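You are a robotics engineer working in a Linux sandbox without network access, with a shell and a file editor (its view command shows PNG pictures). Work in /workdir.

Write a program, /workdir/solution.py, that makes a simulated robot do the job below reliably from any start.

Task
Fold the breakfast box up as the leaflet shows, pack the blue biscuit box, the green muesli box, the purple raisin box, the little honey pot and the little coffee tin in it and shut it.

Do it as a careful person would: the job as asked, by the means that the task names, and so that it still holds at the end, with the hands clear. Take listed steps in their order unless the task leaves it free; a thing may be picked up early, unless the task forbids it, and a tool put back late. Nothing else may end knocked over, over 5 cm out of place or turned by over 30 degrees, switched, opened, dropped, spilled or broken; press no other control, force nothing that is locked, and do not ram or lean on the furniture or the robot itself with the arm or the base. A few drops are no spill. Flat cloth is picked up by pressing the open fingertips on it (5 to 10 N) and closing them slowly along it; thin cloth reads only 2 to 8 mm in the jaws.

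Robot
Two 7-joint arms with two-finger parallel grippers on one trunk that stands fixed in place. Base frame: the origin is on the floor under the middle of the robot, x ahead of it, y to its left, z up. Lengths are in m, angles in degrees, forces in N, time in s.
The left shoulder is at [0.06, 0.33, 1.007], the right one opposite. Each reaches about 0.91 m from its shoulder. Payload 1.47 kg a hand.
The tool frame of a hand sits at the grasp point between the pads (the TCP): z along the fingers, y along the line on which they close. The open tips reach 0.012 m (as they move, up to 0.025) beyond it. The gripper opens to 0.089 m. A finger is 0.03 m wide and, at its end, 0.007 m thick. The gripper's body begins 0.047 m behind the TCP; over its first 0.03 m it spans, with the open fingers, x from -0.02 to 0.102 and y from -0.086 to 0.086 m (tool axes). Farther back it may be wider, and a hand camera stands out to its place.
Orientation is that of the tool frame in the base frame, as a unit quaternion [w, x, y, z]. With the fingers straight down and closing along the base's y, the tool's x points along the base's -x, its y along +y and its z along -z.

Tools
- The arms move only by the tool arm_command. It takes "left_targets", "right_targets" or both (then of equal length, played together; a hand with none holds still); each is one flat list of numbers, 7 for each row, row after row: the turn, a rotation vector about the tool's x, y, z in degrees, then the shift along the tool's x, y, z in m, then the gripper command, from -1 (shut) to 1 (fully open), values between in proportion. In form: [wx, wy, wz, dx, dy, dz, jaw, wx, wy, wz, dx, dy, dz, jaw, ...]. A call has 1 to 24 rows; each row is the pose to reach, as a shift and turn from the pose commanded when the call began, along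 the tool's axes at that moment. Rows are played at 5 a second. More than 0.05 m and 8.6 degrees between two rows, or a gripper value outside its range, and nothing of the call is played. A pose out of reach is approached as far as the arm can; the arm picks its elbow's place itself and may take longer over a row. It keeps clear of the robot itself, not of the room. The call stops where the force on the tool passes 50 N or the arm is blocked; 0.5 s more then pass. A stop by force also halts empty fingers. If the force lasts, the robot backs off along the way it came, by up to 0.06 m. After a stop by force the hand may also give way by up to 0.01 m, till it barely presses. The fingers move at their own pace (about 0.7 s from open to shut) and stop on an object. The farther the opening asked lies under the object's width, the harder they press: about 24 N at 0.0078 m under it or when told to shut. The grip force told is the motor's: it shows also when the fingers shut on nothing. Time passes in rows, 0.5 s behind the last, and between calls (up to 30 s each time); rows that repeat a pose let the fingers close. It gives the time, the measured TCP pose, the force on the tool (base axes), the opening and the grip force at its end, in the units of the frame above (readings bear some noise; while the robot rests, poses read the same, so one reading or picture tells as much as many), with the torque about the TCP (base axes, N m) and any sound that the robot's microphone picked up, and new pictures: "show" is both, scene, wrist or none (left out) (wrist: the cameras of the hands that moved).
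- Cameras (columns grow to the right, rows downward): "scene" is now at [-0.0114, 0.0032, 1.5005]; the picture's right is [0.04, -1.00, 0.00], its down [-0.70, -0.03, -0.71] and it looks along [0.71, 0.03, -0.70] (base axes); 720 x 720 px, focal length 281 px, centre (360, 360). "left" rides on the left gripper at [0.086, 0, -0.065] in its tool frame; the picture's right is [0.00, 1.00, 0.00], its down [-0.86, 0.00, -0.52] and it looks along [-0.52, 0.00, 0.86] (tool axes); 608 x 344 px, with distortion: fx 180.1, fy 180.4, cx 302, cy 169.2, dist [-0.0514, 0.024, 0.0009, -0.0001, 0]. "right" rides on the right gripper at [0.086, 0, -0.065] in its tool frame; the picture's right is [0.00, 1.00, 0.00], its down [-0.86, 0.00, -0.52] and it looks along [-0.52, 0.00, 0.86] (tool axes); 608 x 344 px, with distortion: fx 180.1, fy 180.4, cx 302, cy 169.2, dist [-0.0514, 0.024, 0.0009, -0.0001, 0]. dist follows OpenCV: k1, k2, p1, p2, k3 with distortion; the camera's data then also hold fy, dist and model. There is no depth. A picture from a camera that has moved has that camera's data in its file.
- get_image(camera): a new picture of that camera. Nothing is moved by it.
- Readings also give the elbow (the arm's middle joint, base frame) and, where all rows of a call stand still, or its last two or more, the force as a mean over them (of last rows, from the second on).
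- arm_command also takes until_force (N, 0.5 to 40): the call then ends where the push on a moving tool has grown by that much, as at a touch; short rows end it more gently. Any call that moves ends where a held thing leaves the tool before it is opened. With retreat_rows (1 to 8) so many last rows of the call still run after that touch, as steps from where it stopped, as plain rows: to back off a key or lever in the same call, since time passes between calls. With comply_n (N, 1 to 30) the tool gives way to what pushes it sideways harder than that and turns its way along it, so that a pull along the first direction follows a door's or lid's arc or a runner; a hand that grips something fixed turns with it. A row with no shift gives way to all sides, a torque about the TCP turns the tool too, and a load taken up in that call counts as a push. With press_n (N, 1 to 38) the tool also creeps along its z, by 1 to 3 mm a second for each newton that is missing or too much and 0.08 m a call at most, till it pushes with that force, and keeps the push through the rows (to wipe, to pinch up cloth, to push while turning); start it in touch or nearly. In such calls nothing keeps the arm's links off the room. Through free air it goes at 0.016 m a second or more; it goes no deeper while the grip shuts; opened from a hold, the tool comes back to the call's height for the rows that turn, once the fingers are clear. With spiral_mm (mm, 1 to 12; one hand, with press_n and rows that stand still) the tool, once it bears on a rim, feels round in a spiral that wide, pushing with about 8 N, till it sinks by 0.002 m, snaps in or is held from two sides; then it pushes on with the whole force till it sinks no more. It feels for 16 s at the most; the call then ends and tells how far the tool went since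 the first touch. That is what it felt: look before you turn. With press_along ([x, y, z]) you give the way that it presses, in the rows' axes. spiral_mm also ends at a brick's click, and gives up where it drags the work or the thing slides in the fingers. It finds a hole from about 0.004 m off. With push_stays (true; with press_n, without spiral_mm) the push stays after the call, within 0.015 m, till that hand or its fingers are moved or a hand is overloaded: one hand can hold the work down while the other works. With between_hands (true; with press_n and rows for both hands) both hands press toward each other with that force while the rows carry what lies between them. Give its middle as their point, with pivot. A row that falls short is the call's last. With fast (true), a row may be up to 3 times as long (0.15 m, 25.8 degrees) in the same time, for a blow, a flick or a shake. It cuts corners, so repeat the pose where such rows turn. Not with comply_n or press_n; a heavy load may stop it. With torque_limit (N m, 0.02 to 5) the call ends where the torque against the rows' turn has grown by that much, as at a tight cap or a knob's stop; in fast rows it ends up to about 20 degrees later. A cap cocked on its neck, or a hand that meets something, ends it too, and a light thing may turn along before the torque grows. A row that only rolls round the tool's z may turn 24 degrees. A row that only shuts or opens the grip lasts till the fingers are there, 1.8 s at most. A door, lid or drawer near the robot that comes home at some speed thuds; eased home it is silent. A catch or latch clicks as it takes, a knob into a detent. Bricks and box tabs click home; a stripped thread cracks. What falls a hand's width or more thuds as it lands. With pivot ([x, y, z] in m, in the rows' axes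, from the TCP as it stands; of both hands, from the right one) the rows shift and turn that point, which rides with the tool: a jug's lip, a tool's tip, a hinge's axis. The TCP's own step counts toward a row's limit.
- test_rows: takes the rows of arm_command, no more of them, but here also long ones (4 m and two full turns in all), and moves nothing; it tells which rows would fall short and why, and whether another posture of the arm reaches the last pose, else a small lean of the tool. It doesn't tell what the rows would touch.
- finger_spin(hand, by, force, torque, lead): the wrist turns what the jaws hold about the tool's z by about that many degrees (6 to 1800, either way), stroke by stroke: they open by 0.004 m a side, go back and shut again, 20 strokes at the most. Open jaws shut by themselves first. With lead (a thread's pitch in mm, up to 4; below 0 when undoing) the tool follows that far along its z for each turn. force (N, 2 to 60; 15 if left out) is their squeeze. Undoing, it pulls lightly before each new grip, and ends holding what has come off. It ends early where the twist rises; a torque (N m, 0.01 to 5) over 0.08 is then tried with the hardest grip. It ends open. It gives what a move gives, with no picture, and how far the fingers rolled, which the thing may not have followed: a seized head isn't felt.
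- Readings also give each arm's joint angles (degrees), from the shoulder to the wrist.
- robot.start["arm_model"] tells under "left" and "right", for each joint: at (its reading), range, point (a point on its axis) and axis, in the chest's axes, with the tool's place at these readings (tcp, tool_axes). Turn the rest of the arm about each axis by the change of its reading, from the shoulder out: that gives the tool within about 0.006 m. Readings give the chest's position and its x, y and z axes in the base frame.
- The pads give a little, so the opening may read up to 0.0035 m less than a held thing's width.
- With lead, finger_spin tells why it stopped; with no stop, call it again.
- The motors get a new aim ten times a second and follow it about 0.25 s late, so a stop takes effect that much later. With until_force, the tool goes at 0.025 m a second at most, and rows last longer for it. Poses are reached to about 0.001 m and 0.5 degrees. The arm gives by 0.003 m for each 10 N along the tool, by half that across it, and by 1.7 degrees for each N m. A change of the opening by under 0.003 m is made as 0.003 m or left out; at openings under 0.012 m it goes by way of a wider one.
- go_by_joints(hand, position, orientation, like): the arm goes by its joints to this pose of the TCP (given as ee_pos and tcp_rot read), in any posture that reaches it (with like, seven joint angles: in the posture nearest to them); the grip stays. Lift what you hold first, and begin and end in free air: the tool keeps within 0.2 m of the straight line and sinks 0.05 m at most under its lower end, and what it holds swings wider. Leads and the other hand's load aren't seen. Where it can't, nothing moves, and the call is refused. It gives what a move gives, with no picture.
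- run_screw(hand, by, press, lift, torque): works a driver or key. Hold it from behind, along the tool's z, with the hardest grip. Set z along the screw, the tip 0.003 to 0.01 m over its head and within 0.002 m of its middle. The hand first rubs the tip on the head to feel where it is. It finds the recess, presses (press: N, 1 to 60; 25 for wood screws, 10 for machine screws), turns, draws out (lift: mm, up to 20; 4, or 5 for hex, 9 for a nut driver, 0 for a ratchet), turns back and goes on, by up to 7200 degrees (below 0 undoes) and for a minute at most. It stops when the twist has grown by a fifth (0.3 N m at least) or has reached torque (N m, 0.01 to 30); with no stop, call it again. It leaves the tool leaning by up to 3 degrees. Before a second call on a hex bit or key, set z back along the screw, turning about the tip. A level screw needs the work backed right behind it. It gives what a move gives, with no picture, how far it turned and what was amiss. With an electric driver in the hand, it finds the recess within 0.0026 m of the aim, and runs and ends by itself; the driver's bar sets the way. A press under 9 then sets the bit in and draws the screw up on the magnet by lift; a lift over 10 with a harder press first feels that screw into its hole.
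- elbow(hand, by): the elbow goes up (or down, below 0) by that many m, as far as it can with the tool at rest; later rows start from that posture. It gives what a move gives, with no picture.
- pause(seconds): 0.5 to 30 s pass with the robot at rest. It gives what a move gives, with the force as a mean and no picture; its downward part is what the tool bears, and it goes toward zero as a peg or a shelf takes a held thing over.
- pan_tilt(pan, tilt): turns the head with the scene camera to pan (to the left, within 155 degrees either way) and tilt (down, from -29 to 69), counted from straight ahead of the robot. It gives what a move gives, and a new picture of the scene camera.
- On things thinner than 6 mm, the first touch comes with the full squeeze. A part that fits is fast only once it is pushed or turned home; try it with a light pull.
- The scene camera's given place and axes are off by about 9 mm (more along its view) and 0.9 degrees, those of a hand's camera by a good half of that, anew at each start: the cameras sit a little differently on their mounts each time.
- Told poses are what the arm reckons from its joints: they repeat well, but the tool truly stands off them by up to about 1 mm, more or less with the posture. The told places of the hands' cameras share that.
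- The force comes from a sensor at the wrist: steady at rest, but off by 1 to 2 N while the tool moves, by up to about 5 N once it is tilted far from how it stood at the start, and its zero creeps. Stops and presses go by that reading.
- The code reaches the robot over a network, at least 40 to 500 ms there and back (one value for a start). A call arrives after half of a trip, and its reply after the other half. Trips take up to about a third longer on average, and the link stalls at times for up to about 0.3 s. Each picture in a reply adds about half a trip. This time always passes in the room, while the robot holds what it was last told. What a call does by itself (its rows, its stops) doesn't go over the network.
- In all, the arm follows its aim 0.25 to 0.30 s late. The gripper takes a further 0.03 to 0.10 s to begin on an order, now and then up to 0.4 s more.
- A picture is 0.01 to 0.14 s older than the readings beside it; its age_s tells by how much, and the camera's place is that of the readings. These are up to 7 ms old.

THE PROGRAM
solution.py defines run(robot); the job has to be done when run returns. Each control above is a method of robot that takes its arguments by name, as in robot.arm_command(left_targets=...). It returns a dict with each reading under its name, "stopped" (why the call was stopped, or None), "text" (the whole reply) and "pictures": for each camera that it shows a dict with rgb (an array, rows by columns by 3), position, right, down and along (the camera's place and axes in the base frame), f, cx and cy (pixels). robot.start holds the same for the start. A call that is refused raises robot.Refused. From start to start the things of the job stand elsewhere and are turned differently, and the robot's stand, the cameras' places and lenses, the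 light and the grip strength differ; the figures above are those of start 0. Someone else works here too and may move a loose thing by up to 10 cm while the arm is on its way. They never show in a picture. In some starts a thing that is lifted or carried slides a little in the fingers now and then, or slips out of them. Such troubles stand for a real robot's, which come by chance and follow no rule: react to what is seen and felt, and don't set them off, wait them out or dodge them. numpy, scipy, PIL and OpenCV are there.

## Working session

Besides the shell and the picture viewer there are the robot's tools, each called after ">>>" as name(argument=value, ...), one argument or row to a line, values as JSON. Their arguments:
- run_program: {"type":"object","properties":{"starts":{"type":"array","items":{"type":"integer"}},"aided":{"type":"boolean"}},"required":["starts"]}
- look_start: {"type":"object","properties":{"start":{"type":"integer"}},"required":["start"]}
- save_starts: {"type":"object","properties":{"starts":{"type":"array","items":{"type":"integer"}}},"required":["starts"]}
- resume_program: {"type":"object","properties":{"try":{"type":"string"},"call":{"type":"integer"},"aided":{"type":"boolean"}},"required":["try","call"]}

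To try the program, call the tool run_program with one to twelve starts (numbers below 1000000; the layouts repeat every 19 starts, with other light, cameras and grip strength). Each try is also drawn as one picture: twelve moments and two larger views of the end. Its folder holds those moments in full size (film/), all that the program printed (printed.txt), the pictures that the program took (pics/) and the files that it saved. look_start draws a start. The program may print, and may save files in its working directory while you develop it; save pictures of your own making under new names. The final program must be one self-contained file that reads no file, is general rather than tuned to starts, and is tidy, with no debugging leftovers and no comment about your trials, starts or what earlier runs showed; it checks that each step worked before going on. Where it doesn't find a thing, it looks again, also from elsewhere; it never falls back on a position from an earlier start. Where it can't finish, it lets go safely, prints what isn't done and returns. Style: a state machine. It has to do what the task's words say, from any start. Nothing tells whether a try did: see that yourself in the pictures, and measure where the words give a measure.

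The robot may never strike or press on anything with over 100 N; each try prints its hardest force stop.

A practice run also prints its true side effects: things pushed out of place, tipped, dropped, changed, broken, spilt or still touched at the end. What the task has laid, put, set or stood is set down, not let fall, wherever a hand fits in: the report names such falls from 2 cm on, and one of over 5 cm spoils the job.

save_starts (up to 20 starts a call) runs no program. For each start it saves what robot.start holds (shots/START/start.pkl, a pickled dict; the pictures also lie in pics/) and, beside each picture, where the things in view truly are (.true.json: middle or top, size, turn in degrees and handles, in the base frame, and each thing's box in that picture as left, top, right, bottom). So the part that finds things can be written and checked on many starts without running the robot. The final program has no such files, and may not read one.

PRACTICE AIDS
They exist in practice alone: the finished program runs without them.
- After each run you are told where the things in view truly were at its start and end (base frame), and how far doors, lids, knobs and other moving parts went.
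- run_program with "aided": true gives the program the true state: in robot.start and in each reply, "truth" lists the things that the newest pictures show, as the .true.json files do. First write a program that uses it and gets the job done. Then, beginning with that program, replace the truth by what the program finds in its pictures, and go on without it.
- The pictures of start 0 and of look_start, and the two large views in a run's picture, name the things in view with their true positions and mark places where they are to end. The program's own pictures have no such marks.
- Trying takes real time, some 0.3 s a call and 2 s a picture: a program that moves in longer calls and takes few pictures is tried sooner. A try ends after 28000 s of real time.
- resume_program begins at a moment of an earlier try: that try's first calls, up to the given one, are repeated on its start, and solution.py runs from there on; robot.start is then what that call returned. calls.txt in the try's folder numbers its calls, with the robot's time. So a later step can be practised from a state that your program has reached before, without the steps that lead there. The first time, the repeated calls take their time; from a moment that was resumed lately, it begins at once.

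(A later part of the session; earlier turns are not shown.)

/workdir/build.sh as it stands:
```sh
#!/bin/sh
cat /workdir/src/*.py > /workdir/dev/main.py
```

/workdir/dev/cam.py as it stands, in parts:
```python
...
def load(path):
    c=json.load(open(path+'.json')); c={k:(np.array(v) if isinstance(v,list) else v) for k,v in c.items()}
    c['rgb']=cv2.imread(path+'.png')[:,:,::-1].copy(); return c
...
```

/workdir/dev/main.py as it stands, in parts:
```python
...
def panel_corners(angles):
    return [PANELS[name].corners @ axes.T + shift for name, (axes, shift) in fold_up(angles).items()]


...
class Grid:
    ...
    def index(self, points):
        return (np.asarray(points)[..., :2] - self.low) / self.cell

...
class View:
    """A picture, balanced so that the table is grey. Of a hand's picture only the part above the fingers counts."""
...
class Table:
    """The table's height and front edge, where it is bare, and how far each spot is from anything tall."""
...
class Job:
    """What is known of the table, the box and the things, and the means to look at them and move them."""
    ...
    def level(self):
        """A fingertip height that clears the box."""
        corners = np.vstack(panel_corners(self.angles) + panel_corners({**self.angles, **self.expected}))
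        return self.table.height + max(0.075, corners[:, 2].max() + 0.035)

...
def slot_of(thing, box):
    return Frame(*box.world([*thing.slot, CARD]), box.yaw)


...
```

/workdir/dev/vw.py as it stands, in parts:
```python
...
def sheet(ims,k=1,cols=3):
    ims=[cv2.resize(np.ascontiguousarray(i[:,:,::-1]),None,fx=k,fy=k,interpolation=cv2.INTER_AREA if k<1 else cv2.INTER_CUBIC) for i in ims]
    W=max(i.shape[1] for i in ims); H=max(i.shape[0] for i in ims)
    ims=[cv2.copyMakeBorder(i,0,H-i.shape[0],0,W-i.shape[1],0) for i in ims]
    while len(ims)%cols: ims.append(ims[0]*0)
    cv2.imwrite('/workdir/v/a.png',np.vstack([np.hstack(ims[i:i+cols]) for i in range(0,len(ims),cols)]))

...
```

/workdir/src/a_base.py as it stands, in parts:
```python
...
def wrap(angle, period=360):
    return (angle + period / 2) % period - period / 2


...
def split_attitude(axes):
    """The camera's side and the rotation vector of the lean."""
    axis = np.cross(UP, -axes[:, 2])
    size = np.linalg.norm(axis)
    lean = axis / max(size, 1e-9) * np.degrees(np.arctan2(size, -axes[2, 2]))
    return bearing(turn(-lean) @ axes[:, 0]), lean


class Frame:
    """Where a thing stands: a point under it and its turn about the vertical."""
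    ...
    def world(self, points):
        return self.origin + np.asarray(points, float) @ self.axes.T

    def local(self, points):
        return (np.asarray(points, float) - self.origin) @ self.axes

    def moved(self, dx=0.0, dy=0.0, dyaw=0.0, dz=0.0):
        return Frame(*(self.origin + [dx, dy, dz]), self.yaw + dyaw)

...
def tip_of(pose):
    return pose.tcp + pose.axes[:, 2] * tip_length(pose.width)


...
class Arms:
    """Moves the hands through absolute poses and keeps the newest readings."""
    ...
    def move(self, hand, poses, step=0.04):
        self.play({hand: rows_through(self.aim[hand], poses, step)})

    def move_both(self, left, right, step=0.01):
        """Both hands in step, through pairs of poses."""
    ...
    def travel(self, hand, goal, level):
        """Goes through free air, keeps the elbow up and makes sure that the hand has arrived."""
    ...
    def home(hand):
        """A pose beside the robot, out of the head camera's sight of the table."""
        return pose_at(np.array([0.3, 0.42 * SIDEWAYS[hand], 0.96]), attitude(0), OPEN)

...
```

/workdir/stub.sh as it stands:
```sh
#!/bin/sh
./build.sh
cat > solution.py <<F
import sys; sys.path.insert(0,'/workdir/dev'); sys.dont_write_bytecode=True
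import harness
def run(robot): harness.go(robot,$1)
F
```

```bash
cd /workdir; cat > dev/dry.py <<'E'
"""kinematic dry run of the state machine on the saved layouts"""
import sys,time,json,pickle,traceback; sys.path.insert(0,'/workdir/dev'); sys.dont_write_bytecode=True
import numpy as np, main as M
np.set_printoptions(suppress=True,precision=3)
def truth(n):
    T={}
    for c in ('left','right','scene'):
        T.update({t['name']:t for t in json.load(open(f'/workdir/shots/{n}/pics/000_{c}.true.json'))['things']})
    return T
class R:
    class Refused(Exception): pass
def dry(n,verbose=True,jitter=0,seed=0,hook=None):
    rng=np.random.default_rng(seed)
    st=pickle.load(open(f'/workdir/shots/{n}/start.pkl','rb')); T=truth(n); r=R(); r.start=st
    job=M.Job(r); v=M.View(job.cameras['scene'],st['pictures']['scene']); job.table=M.Table(v,0.74)
    t=T['breakfast box']; job.box=M.Frame(*t['centre'][:2],0.74,t['yaw'])
    real={th:M.Frame(*T[th.name]['centre'][:2],0.74,T[th.name]['yaw']) for th in M.THINGS}
    inbox={}; log=[]; rows=[0]
    arms=job.arms
    for h in M.SIDEWAYS: arms.aim[h]=M.Arms.home(h)
    def play(rr):
        rows[0]+=max(map(len,rr.values()))
        for h,p in rr.items():
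            if p: arms.aim[h]=p[-1]
    arms.play=play; arms.measured=lambda h:arms.aim[h]; arms.elbow_lean=lambda h:0; arms.pause=lambda s:None
    arms.feel=lambda h,g,f:(play({h:[g]}),False)[1]; arms.bear=lambda h,p,f,s:arms.move(h,p)
    def perform(plan):
        job.seen=False
        for m in plan:
            (h,ps),*_=m.paths.items()
            if m.kind=='travel': arms.travel(h,ps[0],job.level())
            elif m.kind=='together': arms.move_both(m.paths['left'],m.paths['right'],m.step)
            else: arms.move(h,ps,m.step)
    job.perform=perform
    def look():
        if job.seen: return
        job.angles.update(job.expected); job.expected={}; arms.clicks=1
        if jitter: job.box=job.box.moved(*rng.normal(0,jitter,2),rng.normal(0,jitter*300))
        job.places=dict(real); job.packed=set(inbox)
        for th in inbox: job.places[th]=M.slot_of(th,job.box)
        job.seen=True
        if hook: hook(job,real,inbox,log)
    job.look=look; job.picture=lambda c:None
    M.find_thing=lambda view,th,*a:real[th]
    carry=job.carry
    def carry2(th,plan):
        (h,(op,)),=plan[4].paths.items(); (h,(tk,)),=plan[1].paths.items(); p=job.places[th]
        g=M.tip_of(op); dy=M.split_attitude(op.axes)[0]-M.split_attitude(tk.axes)[0]
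        real[th]=M.Frame(g[0],g[1],0.74,p.yaw+dy)
        if job.locked and (np.abs(job.box.local(g)[:2])<(0.1,0.06)).all(): inbox[th]=1; log.append(f'pack {th.colour}/{h[0]}')
        else: log.append(f'park {th.colour}/{h[0]} {p.origin[:2]}->{g[:2]}')
        carry(th,plan)
    job.carry=carry2
    bb=job.bring_box
    def bb2(goal):
        b=job.box; bb(goal)
        if job.box is not b: log.append(f'box {job.box.origin[:2]} {M.wrap(job.box.yaw):.0f}')
    job.bring_box=bb2
    state=M.sides; t0=time.process_time(); ok=False; troubles=0; worst=0
    log.append(f'front {job.table.front:.3f} box {job.box.origin[:2]} {job.box.yaw:.0f}')
    for i in range(150):
        t1=time.process_time()
        try: s=state(job)
        except M.Trouble as e:
            log.append(f'TROUBLE {state.__name__}: {e}'); troubles+=1; job.seen=False
            if troubles>3: break
            continue
        except Exception: log.append(traceback.format_exc()); break
        worst=max(worst,time.process_time()-t1)
        if s is not state: log.append('#'+(s.__name__ if s else 'done'))
        state=s
        if not state: ok=True; break
    if verbose or not ok or troubles: print(n,'OK' if ok else 'FAIL',f'cpu {time.process_time()-t0:.0f}/{worst:.0f} rows {rows[0]}',' | '.join(log),flush=True)
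    return ok
if __name__=='__main__':
    for n in (map(int,sys.argv[1:]) if sys.argv[1:] else range(19)): dry(n)
E
./build.sh; export OMP_NUM_THREADS=1; (timeout 550 python3 dev/dry.py 0 1 2 3 4 5 6 7 8 > v/d1.txt 2>&1 &  timeout 550 python3 dev/dry.py 9 10 11 12 13 14 15 16 17 18 > v/d2.txt 2>&1; wait); cat v/d1.txt v/d2.txt
```

```text
0 OK cpu 1/0 rows 2303 front 0.452 box [ 0.688 -0.184] 69 | park blue/l [0.635 0.131]->[0.72 0.39] | box [ 0.577 -0.1  ] -30 | #ears | box [ 0.577 -0.1  ] 0 | park red/l [0.615 0.241]->[0.6  0.48] | box [0.557 0.   ] 0 | #front_wall | #lid_edges | box [ 0.637 -0.16 ] 0 | #back_wall | #packing | pack gold/r | park green/r [ 0.705 -0.433]->[ 0.69 -0.51] | pack green/r | box [ 0.577 -0.04 ] -75 | pack blue/l | pack purple/l | pack red/l | #shutting | box [ 0.577 -0.1  ] 0 | #done
1 OK cpu 4/3 rows 2172 front 0.369 box [ 0.54  -0.076] -108 | #ears | park blue/l [0.628 0.173]->[0.57 0.36] | park green/r [ 0.472 -0.298]->[ 0.57 -0.45] | park purple/l [0.702 0.077]->[0.45 0.45] | park red/l [0.521 0.215]->[0.69 0.36] | box [ 0.494 -0.1  ] 0 | #front_wall | #lid_edges | box [ 0.554 -0.13 ] 0 | #back_wall | #packing | pack green/r | pack gold/r | box [ 0.494 -0.04 ] -75 | pack blue/l | pack purple/l | pack red/l | #shutting | box [ 0.494 -0.1  ] 0 | #done
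2 FAIL cpu 1/0 rows 1204 front 0.427 box [0.577 0.   ] -63 | #ears | box [ 0.532 -0.1  ] 0 | #front_wall | #lid_edges | box [ 0.612 -0.16 ] 0 | #back_wall | #packing | TROUBLE packing: there is no way to move the little honey pot | TROUBLE packing: there is no way to move the little honey pot | TROUBLE packing: there is no way to move the little honey pot | TROUBLE packing: there is no way to move the little honey pot
3 OK cpu 2/0 rows 2175 front 0.377 box [0.554 0.089] -115 | park blue/l [0.617 0.302]->[0.66 0.42] | #ears | park gold/r [ 0.609 -0.217]->[ 0.63 -0.42] | box [ 0.502 -0.1  ] 0 | #front_wall | #lid_edges | park green/r [ 0.687 -0.219]->[ 0.509 -0.45 ] | box [ 0.562 -0.16 ] 0 | #back_wall | #packing | pack green/r | pack gold/r | park purple/l [0.782 0.273]->[0.72 0.33] | box [ 0.502 -0.04 ] -75 | pack blue/l | pack purple/l | pack red/l | #shutting | box [ 0.502 -0.1  ] 0 | #done
4 FAIL cpu 1/0 rows 1369 front 0.377 box [ 0.588 -0.153] -101 | #ears | box [ 0.502 -0.1  ] -99 | box [ 0.502 -0.1  ] -99 | box [ 0.502 -0.1  ] -99 | box [ 0.502 -0.1  ] -99 | box [ 0.502 -0.1  ] -99 | box [ 0.502 -0.1  ] -99 | box [ 0.502 -0.1  ] -99 | box [ 0.502 -0.1  ] -99 | box [ 0.502 -0.1  ] -99 | box [ 0.502 -0.1  ] -99 | box [ 0.502 -0.1  ] -99 | box [ 0.502 -0.1  ] -99 | box [ 0.502 -0.1  ] -99 | box [ 0.502 -0.1  ] -99 | box [ 0.502 -0.1  ] -99 | box [ 0.502 -0.1  ] -99 | box [ 0.502 -0.1  ] -99 | box [ 0.502 -0.1  ] -99 | box [ 0.502 -0.1  ] -99 | box [ 0.502 -0.1  ] -99 | box [ 0.502 -0.1  ] -99 | box [ 0.502 -0.1  ] -99 | box [ 0.502 -0.1  ] -99 | box [ 0.502 -0.1  ] -99 | box [ 0.502 -0.1  ] -99 | TROUBLE ears: no headway with the moving of the box | TROUBLE ears: no headway with the moving of the box | TROUBLE ears: no headway with the moving of the box | TROUBLE ears: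 no headway with the moving of the box
5 OK cpu 3/2 rows 2215 front 0.340 box [ 0.504 -0.097] -108 | park blue/l [0.515 0.135]->[0.54 0.36] | #ears | park purple/l [0.605 0.107]->[0.69 0.36] | park red/l [0.773 0.02 ]->[0.66 0.54] | box [ 0.49 -0.1 ] 0 | #front_wall | park gold/r [ 0.508 -0.329]->[ 0.51 -0.45] | #lid_edges | box [ 0.53 -0.13] 0 | #back_wall | #packing | pack green/r | pack gold/r | box [ 0.49 -0.04] -75 | pack blue/l | pack purple/l | pack red/l | #shutting | box [ 0.49 -0.1 ] 0 | #done
6 OK cpu 1/0 rows 2209 front 0.431 box [ 0.58  -0.097] -84 | park blue/l [0.592 0.131]->[0.6  0.36] | #ears | park purple/l [0.689 0.126]->[0.72 0.39] | park red/l [0.788 0.119]->[0.66 0.48] | box [ 0.556 -0.1  ] 0 | box [ 0.536 -0.04 ] 0 | #front_wall | #lid_edges | box [ 0.616 -0.16 ] 0 | #back_wall | #packing | pack green/r | pack gold/r | box [ 0.556 -0.04 ] -75 | pack blue/l | pack purple/l | pack red/l | #shutting | box [ 0.556 -0.1  ] 0 | #done
7 OK cpu 2/0 rows 1994 front 0.381 box [0.59 0.08] -86 | #ears | park green/r [ 0.602 -0.195]->[ 0.6  -0.45] | box [ 0.486 -0.1  ] 0 | #front_wall | #lid_edges | box [ 0.566 -0.16 ] 0 | #back_wall | #packing | pack green/r | pack gold/r | box [ 0.486 -0.04 ] -75 | pack blue/l | pack purple/l | pack red/l | #shutting | box [ 0.506 -0.1  ] 0 | #done
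8 OK cpu 3/0 rows 2087 front 0.377 box [ 0.571 -0.028] -63 | park green/r [ 0.585 -0.259]->[ 0.48 -0.45] | park red/l [0.471 0.196]->[0.63 0.39] | box [ 0.482 -0.1  ] 30 | #ears | box [0.482 0.   ] 0 | #front_wall | #lid_edges | box [ 0.562 -0.16 ] 0 | #back_wall | #packing | pack green/r | pack gold/r | box [ 0.502 -0.04 ] -75 | pack blue/l | pack purple/l | pack red/l | #shutting | box [ 0.502 -0.1  ] 0 | #done
9 OK cpu 2/1 rows 2014 front 0.336 box [ 0.5   -0.082] -84 | #ears | box [ 0.49 -0.1 ] 0 | #front_wall | #lid_edges | box [ 0.53 -0.13] 0 | #back_wall | park purple/l [0.582 0.238]->[0.57 0.36] | #packing | pack green/r | pack gold/r | park red/l [0.778 0.092]->[0.72 0.36] | box [ 0.49 -0.07] -75 | pack blue/l | pack purple/l | pack red/l | #shutting | box [ 0.49 -0.1 ] 0 | #done
10 OK cpu 8/7 rows 2339 front 0.439 box [ 0.601 -0.032] -82 | park blue/l [0.603 0.197]->[0.51 0.36] | #ears | park green/r [ 0.589 -0.287]->[ 0.6  -0.45] | box [ 0.564 -0.1  ] 0 | box [ 0.544 -0.04 ] 0 | #front_wall | #lid_edges | park red/l [0.605 0.285]->[0.63 0.39] | box [ 0.624 -0.16 ] 0 | #back_wall | #packing | pack green/r | pack gold/r | park purple/l [0.811 0.197]->[0.66 0.51] | box [0.604 0.08 ] -60 | pack blue/l | pack purple/l | pack red/l | #shutting | box [ 0.564 -0.1  ] 0 | #done
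11 OK cpu 1/0 rows 2269 front 0.440 box [0.586 0.031] -98 | #ears | park purple/l [0.711 0.213]->[0.72 0.45] | box [ 0.565 -0.1  ] 0 | box [ 0.545 -0.04 ] 0 | #front_wall | #lid_edges | park blue/l [0.504 0.311]->[0.51 0.45] | box [ 0.625 -0.16 ] 0 | #back_wall | #packing | park green/r [ 0.773 -0.315]->[ 0.72 -0.51] | pack green/r | park gold/r [ 0.785 -0.402]->[ 0.72 -0.51] | pack gold/r | box [ 0.565 -0.04 ] -75 | pack blue/l | pack purple/l | pack red/l | #shutting | box [ 0.565 -0.1  ] 0 | #done
12 FAIL cpu 2/0 rows 1466 front 0.389 box [ 0.563 -0.067] -105 | #ears | park purple/l [0.497 0.175]->[0.57 0.36] | park red/l [0.606 0.177]->[0.69 0.36] | box [ 0.514 -0.1  ] 0 | #front_wall | #lid_edges | box [ 0.494 -0.16 ] 0 | box [ 0.574 -0.16 ] 0 | #back_wall | #packing | pack gold/r | TROUBLE packing: there is no way to move the green muesli box | TROUBLE packing: there is no way to move the green muesli box | TROUBLE packing: there is no way to move the green muesli box | TROUBLE packing: there is no way to move the green muesli box
13 OK cpu 4/2 rows 2518 front 0.423 box [ 0.633 -0.192] 2 | box [ 0.588 -0.152] 2 | park blue/l [0.546 0.18 ]->[0.69 0.39] | box [ 0.543 -0.113] 2 | box [ 0.568 -0.1  ] 60 | #ears | box [ 0.548 -0.1  ] 0 | box [ 0.528 -0.07 ] 0 | #front_wall | #lid_edges | park purple/l [0.676 0.22 ]->[0.63 0.48] | park red/l [0.565 0.356]->[0.54 0.42] | box [0.528 0.08 ] 0 | box [ 0.608 -0.16 ] 0 | #back_wall | #packing | pack gold/r | park green/r [ 0.762 -0.481]->[ 0.69 -0.51] | pack green/r | box [ 0.548 -0.04 ] -75 | pack blue/l | pack purple/l | pack red/l | #shutting | box [ 0.548 -0.1  ] 0 | #done
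14 OK cpu 1/0 rows 2034 front 0.374 box [ 0.552 -0.001] -119 | #ears | park purple/l [0.66  0.207]->[0.6  0.45] | park gold/r [ 0.576 -0.233]->[ 0.54 -0.45] | box [ 0.499 -0.1  ] 0 | #front_wall | #lid_edges | box [ 0.559 -0.16 ] 0 | #back_wall | #packing | pack green/r | pack gold/r | box [ 0.499 -0.04 ] -75 | pack blue/l | pack purple/l | pack red/l | #shutting | box [ 0.499 -0.1  ] 0 | #done
15 OK cpu 1/0 rows 2136 front 0.336 box [ 0.531 -0.179] -106 | #ears | park blue/l [0.613 0.145]->[0.57 0.36] | park purple/l [0.442 0.134]->[0.45 0.36] | park red/l [0.635 0.034]->[0.69 0.36] | box [ 0.49 -0.1 ] 0 | #front_wall | #lid_edges | box [ 0.53 -0.13] 0 | #back_wall | #packing | pack gold/r | park green/r [ 0.671 -0.461]->[ 0.6  -0.48] | pack green/r | box [ 0.49 -0.04] -75 | pack blue/l | pack purple/l | pack red/l | #shutting | box [ 0.49 -0.1 ] 0 | #done
16 FAIL cpu 2/0 rows 1468 front 0.386 box [0.553 0.071] -106 | #ears | park blue/l [0.521 0.355]->[0.51 0.45] | park gold/r [ 0.534 -0.218]->[ 0.54 -0.45] | park red/l [0.723 0.251]->[0.6  0.51] | box [ 0.511 -0.1  ] 0 | #front_wall | #lid_edges | box [ 0.571 -0.16 ] 0 | #back_wall | #packing | pack gold/r | TROUBLE packing: there is no way to move the green muesli box | TROUBLE packing: there is no way to move the green muesli box | TROUBLE packing: there is no way to move the green muesli box | TROUBLE packing: there is no way to move the green muesli box
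17 OK cpu 1/0 rows 2164 front 0.332 box [ 0.591 -0.033] -114 | park gold/r [ 0.46  -0.189]->[ 0.45 -0.45] | #ears | park green/r [ 0.381 -0.17 ]->[ 0.57 -0.45] | park red/l [0.536 0.198]->[0.54 0.36] | box [ 0.49 -0.1 ] 0 | #front_wall | #lid_edges | park blue/l [0.449 0.244]->[0.42 0.36] | box [ 0.51 -0.1 ] 0 | #back_wall | #packing | pack green/r | pack gold/r | box [ 0.49 -0.04] -75 | pack blue/l | pack purple/l | pack red/l | #shutting | box [ 0.49 -0.1 ] 0 | #done
18 OK cpu 2/0 rows 2194 front 0.344 box [ 0.6   -0.204] 153 | #ears | park blue/l [0.629 0.071]->[0.57 0.36] | park red/l [0.423 0.042]->[0.42 0.36] | box [ 0.49 -0.1 ] 0 | #front_wall | #lid_edges | box [ 0.53 -0.13] 0 | #back_wall | #packing | pack green/r | pack gold/r | park purple/l [0.718 0.039]->[0.72 0.36] | box [ 0.49 -0.04] -75 | pack blue/l | pack purple/l | pack red/l | #shutting | box [ 0.49 -0.1 ] 0 | #done
```

```bash
cd /workdir; cat > dev/t_d.py <<'E'
import sys; sys.path.insert(0,'/workdir/dev'); sys.dont_write_bytecode=True
import dry,main as M,numpy as np,cv2
def draw(job,name):
    g=M.Table.grid; im=np.dstack([job.table.bare*60+ (job.table.free<0.001)*150]*3).astype(np.uint8); k=2
    im=cv2.resize(im,None,fx=k,fy=k,interpolation=cv2.INTER_NEAREST)
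    px=lambda p:tuple(np.round(g.index(p)[::-1]*k).astype(int))
    for c in M.panel_corners(job.angles): cv2.polylines(im,[np.array([px(p) for p in job.box.world(c)])],True,(0,160,255))
    for th,p in job.places.items():
        cs=p.world(np.array([[-1,-1,0],[1,-1,0],[1,1,0],[-1,1,0]])*[th.length/2,th.width/2,0])
        cv2.polylines(im,[np.array([px(q) for q in cs])],True,{'blue':(255,80,0),'green':(0,255,0),'purple':(255,0,255),'gold':(0,255,255),'red':(0,0,255)}[th.colour])
    return im[::-1,::-1]
if __name__=='__main__':
    ims=[]
    for n in map(int,sys.argv[1:]):
        J=[]
        dry.dry(n,verbose=False,hook=lambda job,*a:J.append(job)); job=J[-1]
        ims.append(draw(job,n)); print({t.colour:(p.origin[:2],round(p.yaw)) for t,p in job.places.items()})
    while len(ims)%2: ims.append(ims[0]*0)
    cv2.imwrite('/workdir/v/a.png',np.vstack([np.hstack(ims[i:i+2]) for i in range(0,len(ims),2)]))
E
python3 dev/t_d.py 2 12 16 4 | cut -c1-330
```

```text
2 FAIL cpu 1/0 rows 1204 front 0.427 box [0.577 0.   ] -63 | #ears | box [ 0.532 -0.1  ] 0 | #front_wall | #lid_edges | box [ 0.612 -0.16 ] 0 | #back_wall | #packing | TROUBLE packing: there is no way to move the little honey pot | TROUBLE packing: there is no way to move the little honey pot | TROUBLE packing: there is no way t
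{'blue': (array([0.582, 0.315]), -3), 'green': (array([ 0.678, -0.27 ]), 75), 'purple': (array([0.727, 0.345]), -114), 'gold': (array([ 0.819, -0.132]), -147), 'red': (array([0.843, 0.34 ]), 98)}
12 FAIL cpu 2/0 rows 1466 front 0.389 box [ 0.563 -0.067] -105 | #ears | park purple/l [0.497 0.175]->[0.57 0.36] | park red/l [0.606 0.177]->[0.69 0.36] | box [ 0.514 -0.1  ] 0 | #front_wall | #lid_edges | box [ 0.494 -0.16 ] 0 | box [ 0.574 -0.16 ] 0 | #back_wall | #packing | pack gold/r | TROUBLE packing: there is no way to m
{'blue': (array([0.465, 0.262]), -152), 'green': (array([ 0.786, -0.328]), -38), 'purple': (array([0.57, 0.36]), -71), 'gold': (array([ 0.636, -0.184]), 0), 'red': (array([0.69, 0.36]), 64)}
16 FAIL cpu 2/0 rows 1468 front 0.386 box [0.553 0.071] -106 | #ears | park blue/l [0.521 0.355]->[0.51 0.45] | park gold/r [ 0.534 -0.218]->[ 0.54 -0.45] | park red/l [0.723 0.251]->[0.6  0.51] | box [ 0.511 -0.1  ] 0 | #front_wall | #lid_edges | box [ 0.571 -0.16 ] 0 | #back_wall | #packing | pack gold/r | TROUBLE packing: the
{'blue': (array([0.51, 0.45]), 18), 'green': (array([ 0.723, -0.302]), 89), 'purple': (array([0.641, 0.411]), 34), 'gold': (array([ 0.633, -0.184]), 0), 'red': (array([0.6 , 0.51]), 178)}
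4 FAIL cpu 1/0 rows 1369 front 0.377 box [ 0.588 -0.153] -101 | #ears | box [ 0.502 -0.1  ] -99 | box [ 0.502 -0.1  ] -99 | box [ 0.502 -0.1  ] -99 | box [ 0.502 -0.1  ] -99 | box [ 0.502 -0.1  ] -99 | box [ 0.502 -0.1  ] -99 | box [ 0.502 -0.1  ] -99 | box [ 0.502 -0.1  ] -99 | box [ 0.502 -0.1  ] -99 | box [ 0.502 -0.1  ] -99 
{'blue': (array([0.489, 0.08 ]), -44), 'green': (array([ 0.471, -0.388]), -11), 'purple': (array([0.575, 0.2  ]), -111), 'gold': (array([ 0.694, -0.378]), 11), 'red': (array([0.649, 0.052]), 71)}
```

View /workdir/v/a.png

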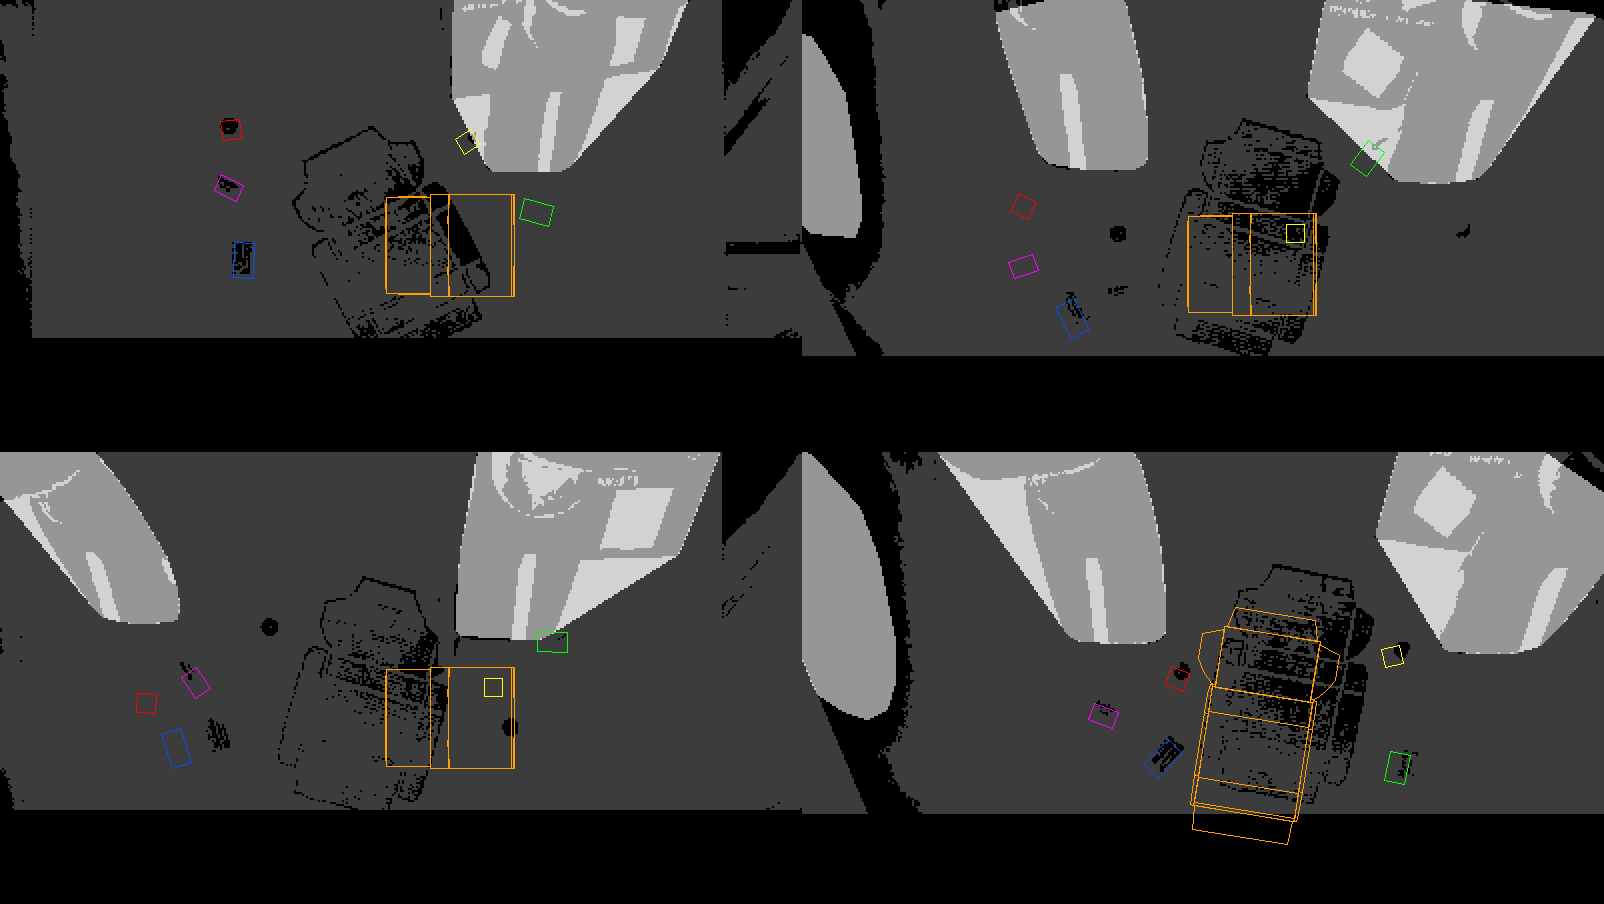

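```bash
cd /workdir; python3 - <<'E'
import sys; sys.path.insert(0,'dev')
import dry
for n in range(19):
    T=dry.truth(n); print(n,[(k,{a:b for a,b in t.items() if a not in('name','box')}) for k,t in T.items() if 'breakfast' not in k and k not in [t.name for t in dry.M.THINGS]])
E
cat dev/lay.py | head -40
```

```text
0 []
1 []
2 []
3 []
4 []
5 []
6 []
7 [('box leaflet', {'centre': [0.801, -0.265, 0.873], 'size': [0.42, 0.193, 0.265], 'yaw': -85.0, 'tilt': 0, 'foot_top_z': [0.74, 1.005]})]
8 []
9 []
10 []
11 []
12 []
13 []
14 []
15 []
16 []
17 []
18 []
import json,pickle,numpy as np
for s in range(19):
    T={}
    for c in ('scene','left','right'):
        for t in json.load(open(f'shots/{s}/pics/000_{c}.true.json'))['things']: T[t['name']]=t
    o=f'{s:2d} '
    for n,k in (('breakfast box','B'),('blue biscuit box','bl'),('purple raisin box','pu'),('little coffee tin','co'),('green muesli box','gr'),('little honey pot','ho')):
        t=T.get(n); o+=f'{k}({t["centre"][0]:.2f},{t["centre"][1]:.2f}' + (f',{t["yaw"]:.0f}) ' if k=='B' else ') ') if t else k+'? '
    print(o,[n for n in T if 'breakfast' not in n and 'box' not in n and 'little' not in n])
```

```bash
cd /workdir; python3 - <<'E'
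import sys,glob; sys.path.insert(0,'dev')
import main as M,vw,numpy as np,cv2,dry
ims=[]
for n in range(19):
    im=cv2.imread(f'shots/{n}/pics/000_scene.png')[200:520,120:620]; cv2.putText(im,str(n),(5,20),0,0.7,(0,0,255),2); ims.append(im[:,:,::-1])
vw.sheet(ims,0.75,5)
E
```

```text
(no output)
```

View /workdir/v/a.png

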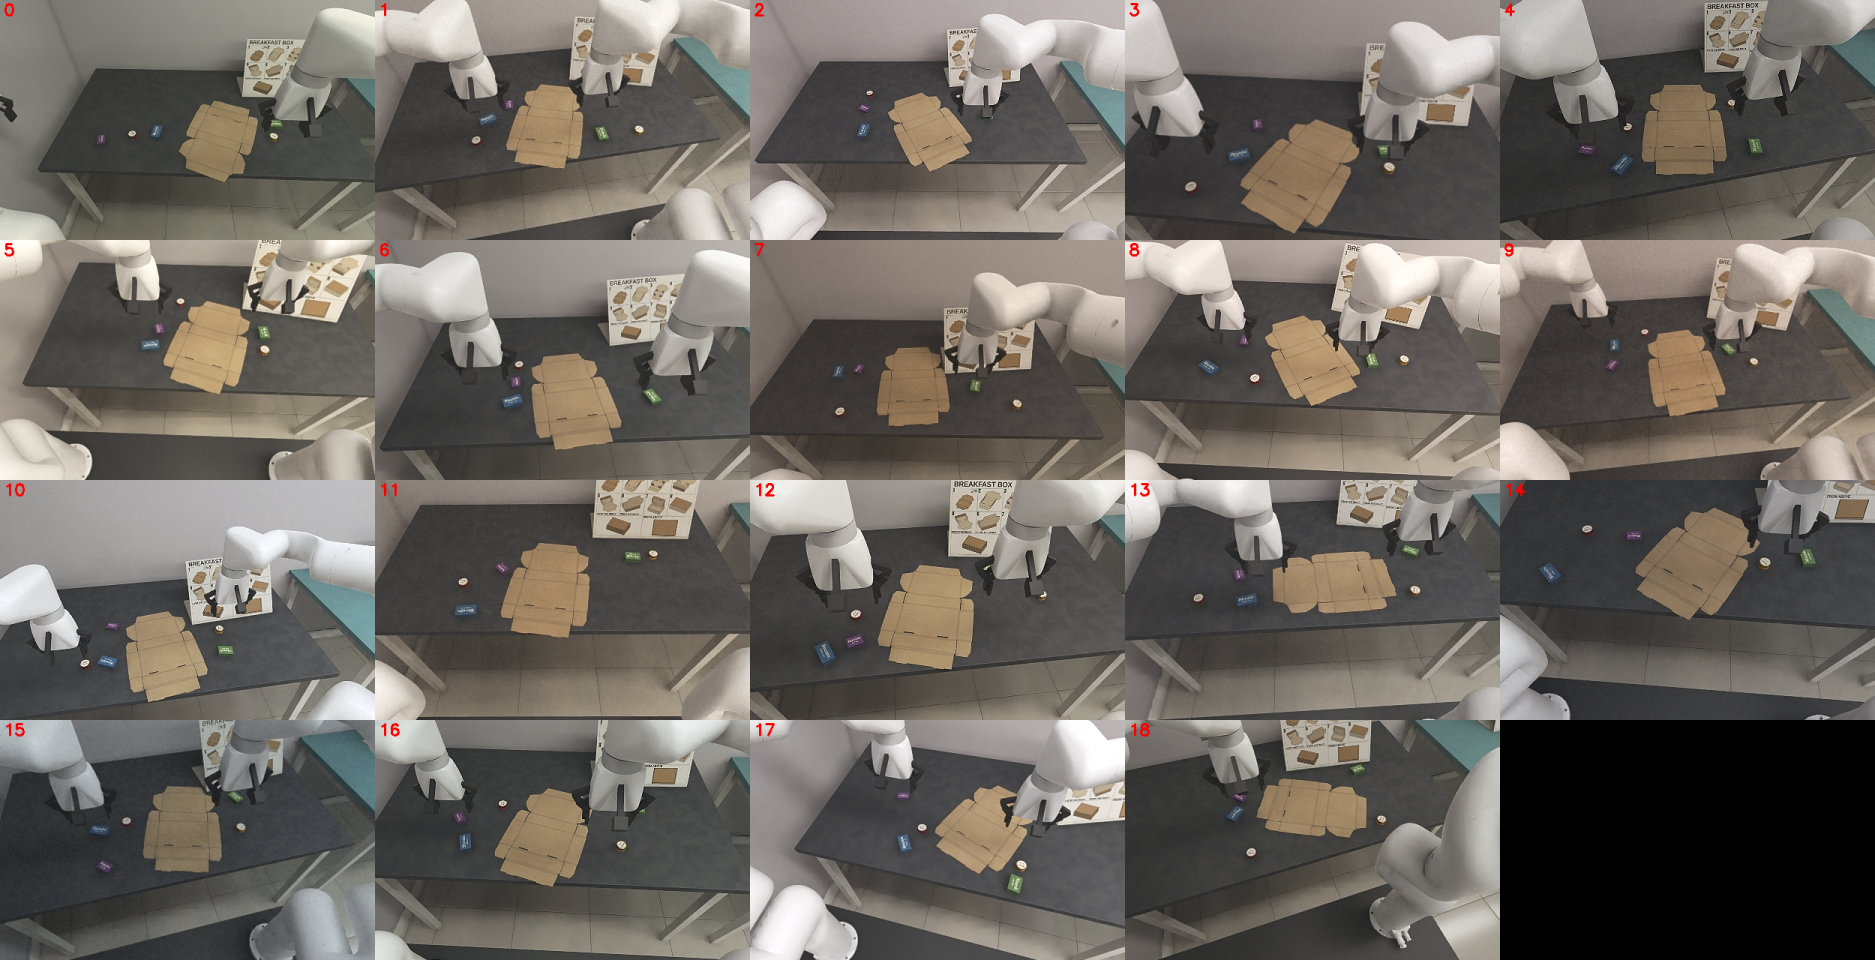

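```bash
cd /workdir; cat >> dev/harness.py <<'E'

def first_look(job):
    def work(*a,**k):
        spy=job.robot
        for th in M.THINGS:
            t=spy.truth.get(th.name); p=job.places.get(th)
            print('  ',th.colour,'MISSING' if not p else 'no truth' if not t else f'{np.round((p.origin[:2]-t["centre"][:2])*1000)} {0 if th.round else M.wrap(p.yaw-t["yaw"],180):.0f}')
        pickle.dump((job.table,job.box,job.places,job.cameras),open('first.pkl','wb')); raise Stop
    job.work=work
E
./stub.sh "patch=harness.first_look"; cat solution.py
```

```text
import sys; sys.path.insert(0,'/workdir/dev'); sys.dont_write_bytecode=True
import harness
def run(robot): harness.go(robot,patch=harness.first_look)
```

>>> run_program(
  starts=[38,39,40,41,42,43,44,45,46,48,49,50],
  aided=true,
)

```text
start 38: the program ran to its end; ended at 58 s after 27 calls; force stops 0; side effects: none; picture: runs/036_start38/film.png
truly, at the start (base frame, m): breakfast box middle [0.688, -0.184, 0.741], turned 69.0 degrees; blue biscuit box middle [0.635, 0.131, 0.75], turned -9.0 degrees; breakfast box inside top [0.686, -0.183, 0.743], turned 69.0 degrees; green muesli box middle [0.705, -0.433, 0.75], turned 91.0 degrees; purple raisin box middle [0.58, 0.374, 0.749], turned -167.0 degrees; little honey pot middle [0.623, -0.404, 0.75], turned 122.0 degrees; little coffee tin middle [0.615, 0.241, 0.75], turned -127.0 degrees; breakfast box left back ear middle [0.557, -0.269, 0.741], turned to 0.0 degrees (shut 90.0, open 0.0); breakfast box left side middle [0.642, -0.302, 0.741], turned to 0.0 degrees (shut 90.0, open 0.0); breakfast box left lid wing middle [0.477, -0.227, 0.741], turned to 0.0 degrees (shut 90.0, open 0.0); breakfast box right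 lid wing middle [0.56, -0.011, 0.741], turned to 0.0 degrees (shut 90.0, open 0.0); breakfast box left front ear middle [0.729, -0.335, 0.741], turned to -0.0 degrees (shut 90.0, open 0.0); breakfast box back wall middle [0.602, -0.151, 0.741], turned to -0.0 degrees (shut 90.0, open 0.0); breakfast box lid flap middle [0.445, -0.091, 0.741], turned to 0.0 degrees (shut 90.0, open 0.0); breakfast box lid middle [0.521, -0.12, 0.741], turned to -0.0 degrees (shut 90.0, open 0.0); breakfast box front wall middle [0.774, -0.217, 0.741], turned to -0.0 degrees (shut 90.0, open 0.0)
truly, at the end (base frame, m): breakfast box middle [0.688, -0.184, 0.741], turned 69.0 degrees; blue biscuit box middle [0.635, 0.131, 0.75], turned -9.0 degrees; breakfast box inside top [0.686, -0.183, 0.743], turned 69.0 degrees; green muesli box middle [0.705, -0.433, 0.75], turned 91.0 degrees; purple raisin box middle [0.58, 0.374, 0.749], turned -167.0 degrees; little honey pot middle [0.623, -0.404, 0.75], turned 122.0 degrees; little coffee tin middle [0.615, 0.241, 0.75], turned -127.0 degrees; breakfast box left lid wing middle [0.477, -0.227, 0.742], turned to 0.0 degrees (shut 90.0, open 0.0); breakfast box left back ear middle [0.558, -0.269, 0.742], turned to 0.0 degrees (shut 90.0, open 0.0); breakfast box lid flap middle [0.445, -0.09, 0.741], turned to -0.0 degrees (shut 90.0, open 0.0); breakfast box left side middle [0.643, -0.302, 0.742], turned to 0.0 degrees (shut 90.0, open 0.0); breakfast box lid middle [0.522, -0.12, 0.742], turned to -0.0 degrees (shut 90.0, open 0.0)
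truly, parts that move: breakfast box left back ear turns from 90 (shut) to 0 (open) degrees: 0 at the start, 0 to 0 on the way, 0 at the end; breakfast box left side turns from 90 (shut) to 0 (open) degrees: 0 at the start, 0 to 0 on the way, 0 at the end; breakfast box left lid wing turns from 90 (shut) to 0 (open) degrees: 0 at the start, 0 to 0 on the way, 0 at the end; breakfast box right lid wing turns from 90 (shut) to 0 (open) degrees: 0 at the start, 0 to 0 on the way, 0 at the end; breakfast box left front ear turns from 90 (shut) to 0 (open) degrees: -0 at the start, -0 to -0 on the way, -0 at the end; breakfast box back wall turns from 90 (shut) to 0 (open) degrees: -0 at the start, -0 to -0 on the way, 0 at the end; breakfast box lid flap turns from 90 (shut) to 0 (open) degrees: 0 at the start, 0 to 0 on the way, -0 at the end; breakfast box lid turns from 90 (shut) to 0 (open) degrees: -0 at the start, -0 to -0 on the way, -0 at the end

start 39: the program ran to its end; ended at 56 s after 26 calls; force stops 0; side effects: none; picture: runs/036_start39/film.png
truly, at the start (base frame, m): breakfast box middle [0.54, -0.076, 0.741], turned -108.0 degrees; blue biscuit box middle [0.628, 0.173, 0.75], turned -70.0 degrees; breakfast box inside top [0.541, -0.077, 0.743], turned -108.0 degrees; green muesli box middle [0.472, -0.298, 0.75], turned -179.0 degrees; purple raisin box middle [0.702, 0.077, 0.749], turned -178.0 degrees; little honey pot middle [0.464, -0.46, 0.75], turned -60.0 degrees; little coffee tin middle [0.521, 0.215, 0.75], turned -81.0 degrees; breakfast box left front ear middle [0.491, 0.073, 0.741], turned to -0.0 degrees (shut 90.0, open 0.0); breakfast box right front ear middle [0.413, -0.168, 0.741], turned to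 -0.0 degrees (shut 90.0, open 0.0); breakfast box right side middle [0.5, -0.197, 0.741], turned to 0.0 degrees (shut 90.0, open 0.0); breakfast box left side middle [0.579, 0.044, 0.741], turned to 0.0 degrees (shut 90.0, open 0.0); breakfast box right back ear middle [0.587, -0.225, 0.741], turned to 0.0 degrees (shut 90.0, open 0.0); breakfast box front wall middle [0.453, -0.048, 0.741], turned to -0.0 degrees (shut 90.0, open 0.0); breakfast box wall top middle [0.426, -0.039, 0.741], turned to -0.0 degrees (shut 90.0, open 0.0); breakfast box inner wall middle [0.399, -0.03, 0.741], turned to -0.0 degrees (shut 90.0, open 0.0); breakfast box left back ear middle [0.666, 0.016, 0.741], turned to 0.0 degrees (shut 90.0, open 0.0)
truly, at the end (base frame, m): breakfast box middle [0.54, -0.076, 0.741], turned -108.0 degrees; blue biscuit box middle [0.628, 0.173, 0.75], turned -70.0 degrees; breakfast box inside top [0.542, -0.077, 0.743], turned -108.0 degrees; green muesli box middle [0.472, -0.298, 0.75], turned -179.0 degrees; purple raisin box middle [0.702, 0.077, 0.749], turned -178.0 degrees; little honey pot middle [0.464, -0.46, 0.75], turned -60.0 degrees; little coffee tin middle [0.521, 0.215, 0.75], turned -81.0 degrees; breakfast box right front ear middle [0.413, -0.168, 0.742], turned to -0.0 degrees (shut 90.0, open 0.0); breakfast box right side middle [0.501, -0.197, 0.742], turned to 0.0 degrees (shut 90.0, open 0.0); breakfast box right back ear middle [0.588, -0.225, 0.742], turned to 0.0 degrees (shut 90.0, open 0.0)
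truly, parts that move: breakfast box left front ear turns from 90 (shut) to 0 (open) degrees: -0 at the start, -0 to -0 on the way, -0 at the end; breakfast box right front ear turns from 90 (shut) to 0 (open) degrees: -0 at the start, -0 to -0 on the way, -0 at the end; breakfast box right side turns from 90 (shut) to 0 (open) degrees: 0 at the start, 0 to 0 on the way, 0 at the end; breakfast box left side turns from 90 (shut) to 0 (open) degrees: 0 at the start, 0 to 0 on the way, 0 at the end; breakfast box right back ear turns from 90 (shut) to 0 (open) degrees: 0 at the start, 0 to 0 on the way, 0 at the end; breakfast box front wall turns from 90 (shut) to 0 (open) degrees: -0 at the start, -0 to -0 on the way, -0 at the end; breakfast box wall top turns from 90 (shut) to 0 (open) degrees: -0 at the start, -0 to -0 on the way, -0 at the end; breakfast box inner wall turns from 90 (shut) to 0 (open) degrees: -0 at the start, -0 to -0 on the way, -0 at the end

start 40: the program ran to its end; ended at 65 s after 29 calls; force stops 0; side effects: none; picture: runs/036_start40/film.png
truly, at the start (base frame, m): breakfast box middle [0.577, 0.0, 0.741], turned -63.0 degrees; blue biscuit box middle [0.582, 0.315, 0.75], turned -3.0 degrees; breakfast box inside top [0.578, 0.001, 0.743], turned -63.0 degrees; green muesli box middle [0.678, -0.27, 0.75], turned 75.0 degrees; purple raisin box middle [0.727, 0.345, 0.749], turned -114.0 degrees; little honey pot middle [0.819, -0.132, 0.75], turned -147.0 degrees; little coffee tin middle [0.843, 0.34, 0.75], turned 98.0 degrees; breakfast box inner wall middle [0.445, -0.067, 0.741], turned to -0.0 degrees (shut 90.0, open 0.0); breakfast box wall top middle [0.47, -0.054, 0.741], turned to -0.0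 degrees (shut 90.0, open 0.0); breakfast box front wall middle [0.495, -0.041, 0.741], turned to -0.0 degrees (shut 90.0, open 0.0); breakfast box right front ear middle [0.552, -0.154, 0.741], turned to -0.0 degrees (shut 90.0, open 0.0); breakfast box right side middle [0.635, -0.112, 0.741], turned to 0.0 degrees (shut 90.0, open 0.0); breakfast box left front ear middle [0.437, 0.071, 0.741], turned to -0.0 degrees (shut 90.0, open 0.0); breakfast box left side middle [0.519, 0.113, 0.741], turned to 0.0 degrees (shut 90.0, open 0.0); breakfast box left back ear middle [0.6, 0.155, 0.741], turned to 0.0 degrees (shut 90.0, open 0.0); breakfast box back wall middle [0.659, 0.042, 0.741], turned to -0.0 degrees (shut 90.0, open 0.0)
truly, at the end (base frame, m): breakfast box middle [0.577, 0.0, 0.741], turned -63.0 degrees; blue biscuit box middle [0.582, 0.315, 0.75], turned -3.0 degrees; breakfast box inside top [0.579, 0.001, 0.743], turned -63.0 degrees; green muesli box middle [0.678, -0.27, 0.75], turned 75.0 degrees; purple raisin box middle [0.727, 0.345, 0.749], turned -114.0 degrees; little honey pot middle [0.819, -0.132, 0.75], turned -147.0 degrees; little coffee tin middle [0.843, 0.34, 0.75], turned 98.0 degrees; breakfast box right front ear middle [0.553, -0.155, 0.742], turned to -0.0 degrees (shut 90.0, open 0.0); breakfast box left front ear middle [0.437, 0.071, 0.742], turned to -0.0 degrees (shut 90.0, open 0.0); breakfast box left side middle [0.519, 0.113, 0.742], turned to 0.0 degrees (shut 90.0, open 0.0); breakfast box inner wall middle [0.445, -0.067, 0.741], turned to -0.0 degrees (shut 90.0, open 0.0)
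truly, parts that move: breakfast box inner wall turns from 90 (shut) to 0 (open) degrees: -0 at the start, -0 to -0 on the way, -0 at the end; breakfast box wall top turns from 90 (shut) to 0 (open) degrees: -0 at the start, -0 to -0 on the way, -0 at the end; breakfast box front wall turns from 90 (shut) to 0 (open) degrees: -0 at the start, -0 to -0 on the way, -0 at the end; breakfast box right front ear turns from 90 (shut) to 0 (open) degrees: -0 at the start, -0 to -0 on the way, -0 at the end; breakfast box right side turns from 90 (shut) to 0 (open) degrees: 0 at the start, 0 to 0 on the way, 0 at the end; breakfast box left front ear turns from 90 (shut) to 0 (open) degrees: -0 at the start, -0 to -0 on the way, -0 at the end; breakfast box left side turns from 90 (shut) to 0 (open) degrees: 0 at the start, 0 to 0 on the way, 0 at the end; breakfast box left back ear turns from 90 (shut) to 0 (open) degrees: 0 at the start, 0 to 0 on the way, 0 at the end

start 41: the program ran to its end; ended at 58 s after 30 calls; force stops 0; side effects: none; picture: runs/036_start41/film.png
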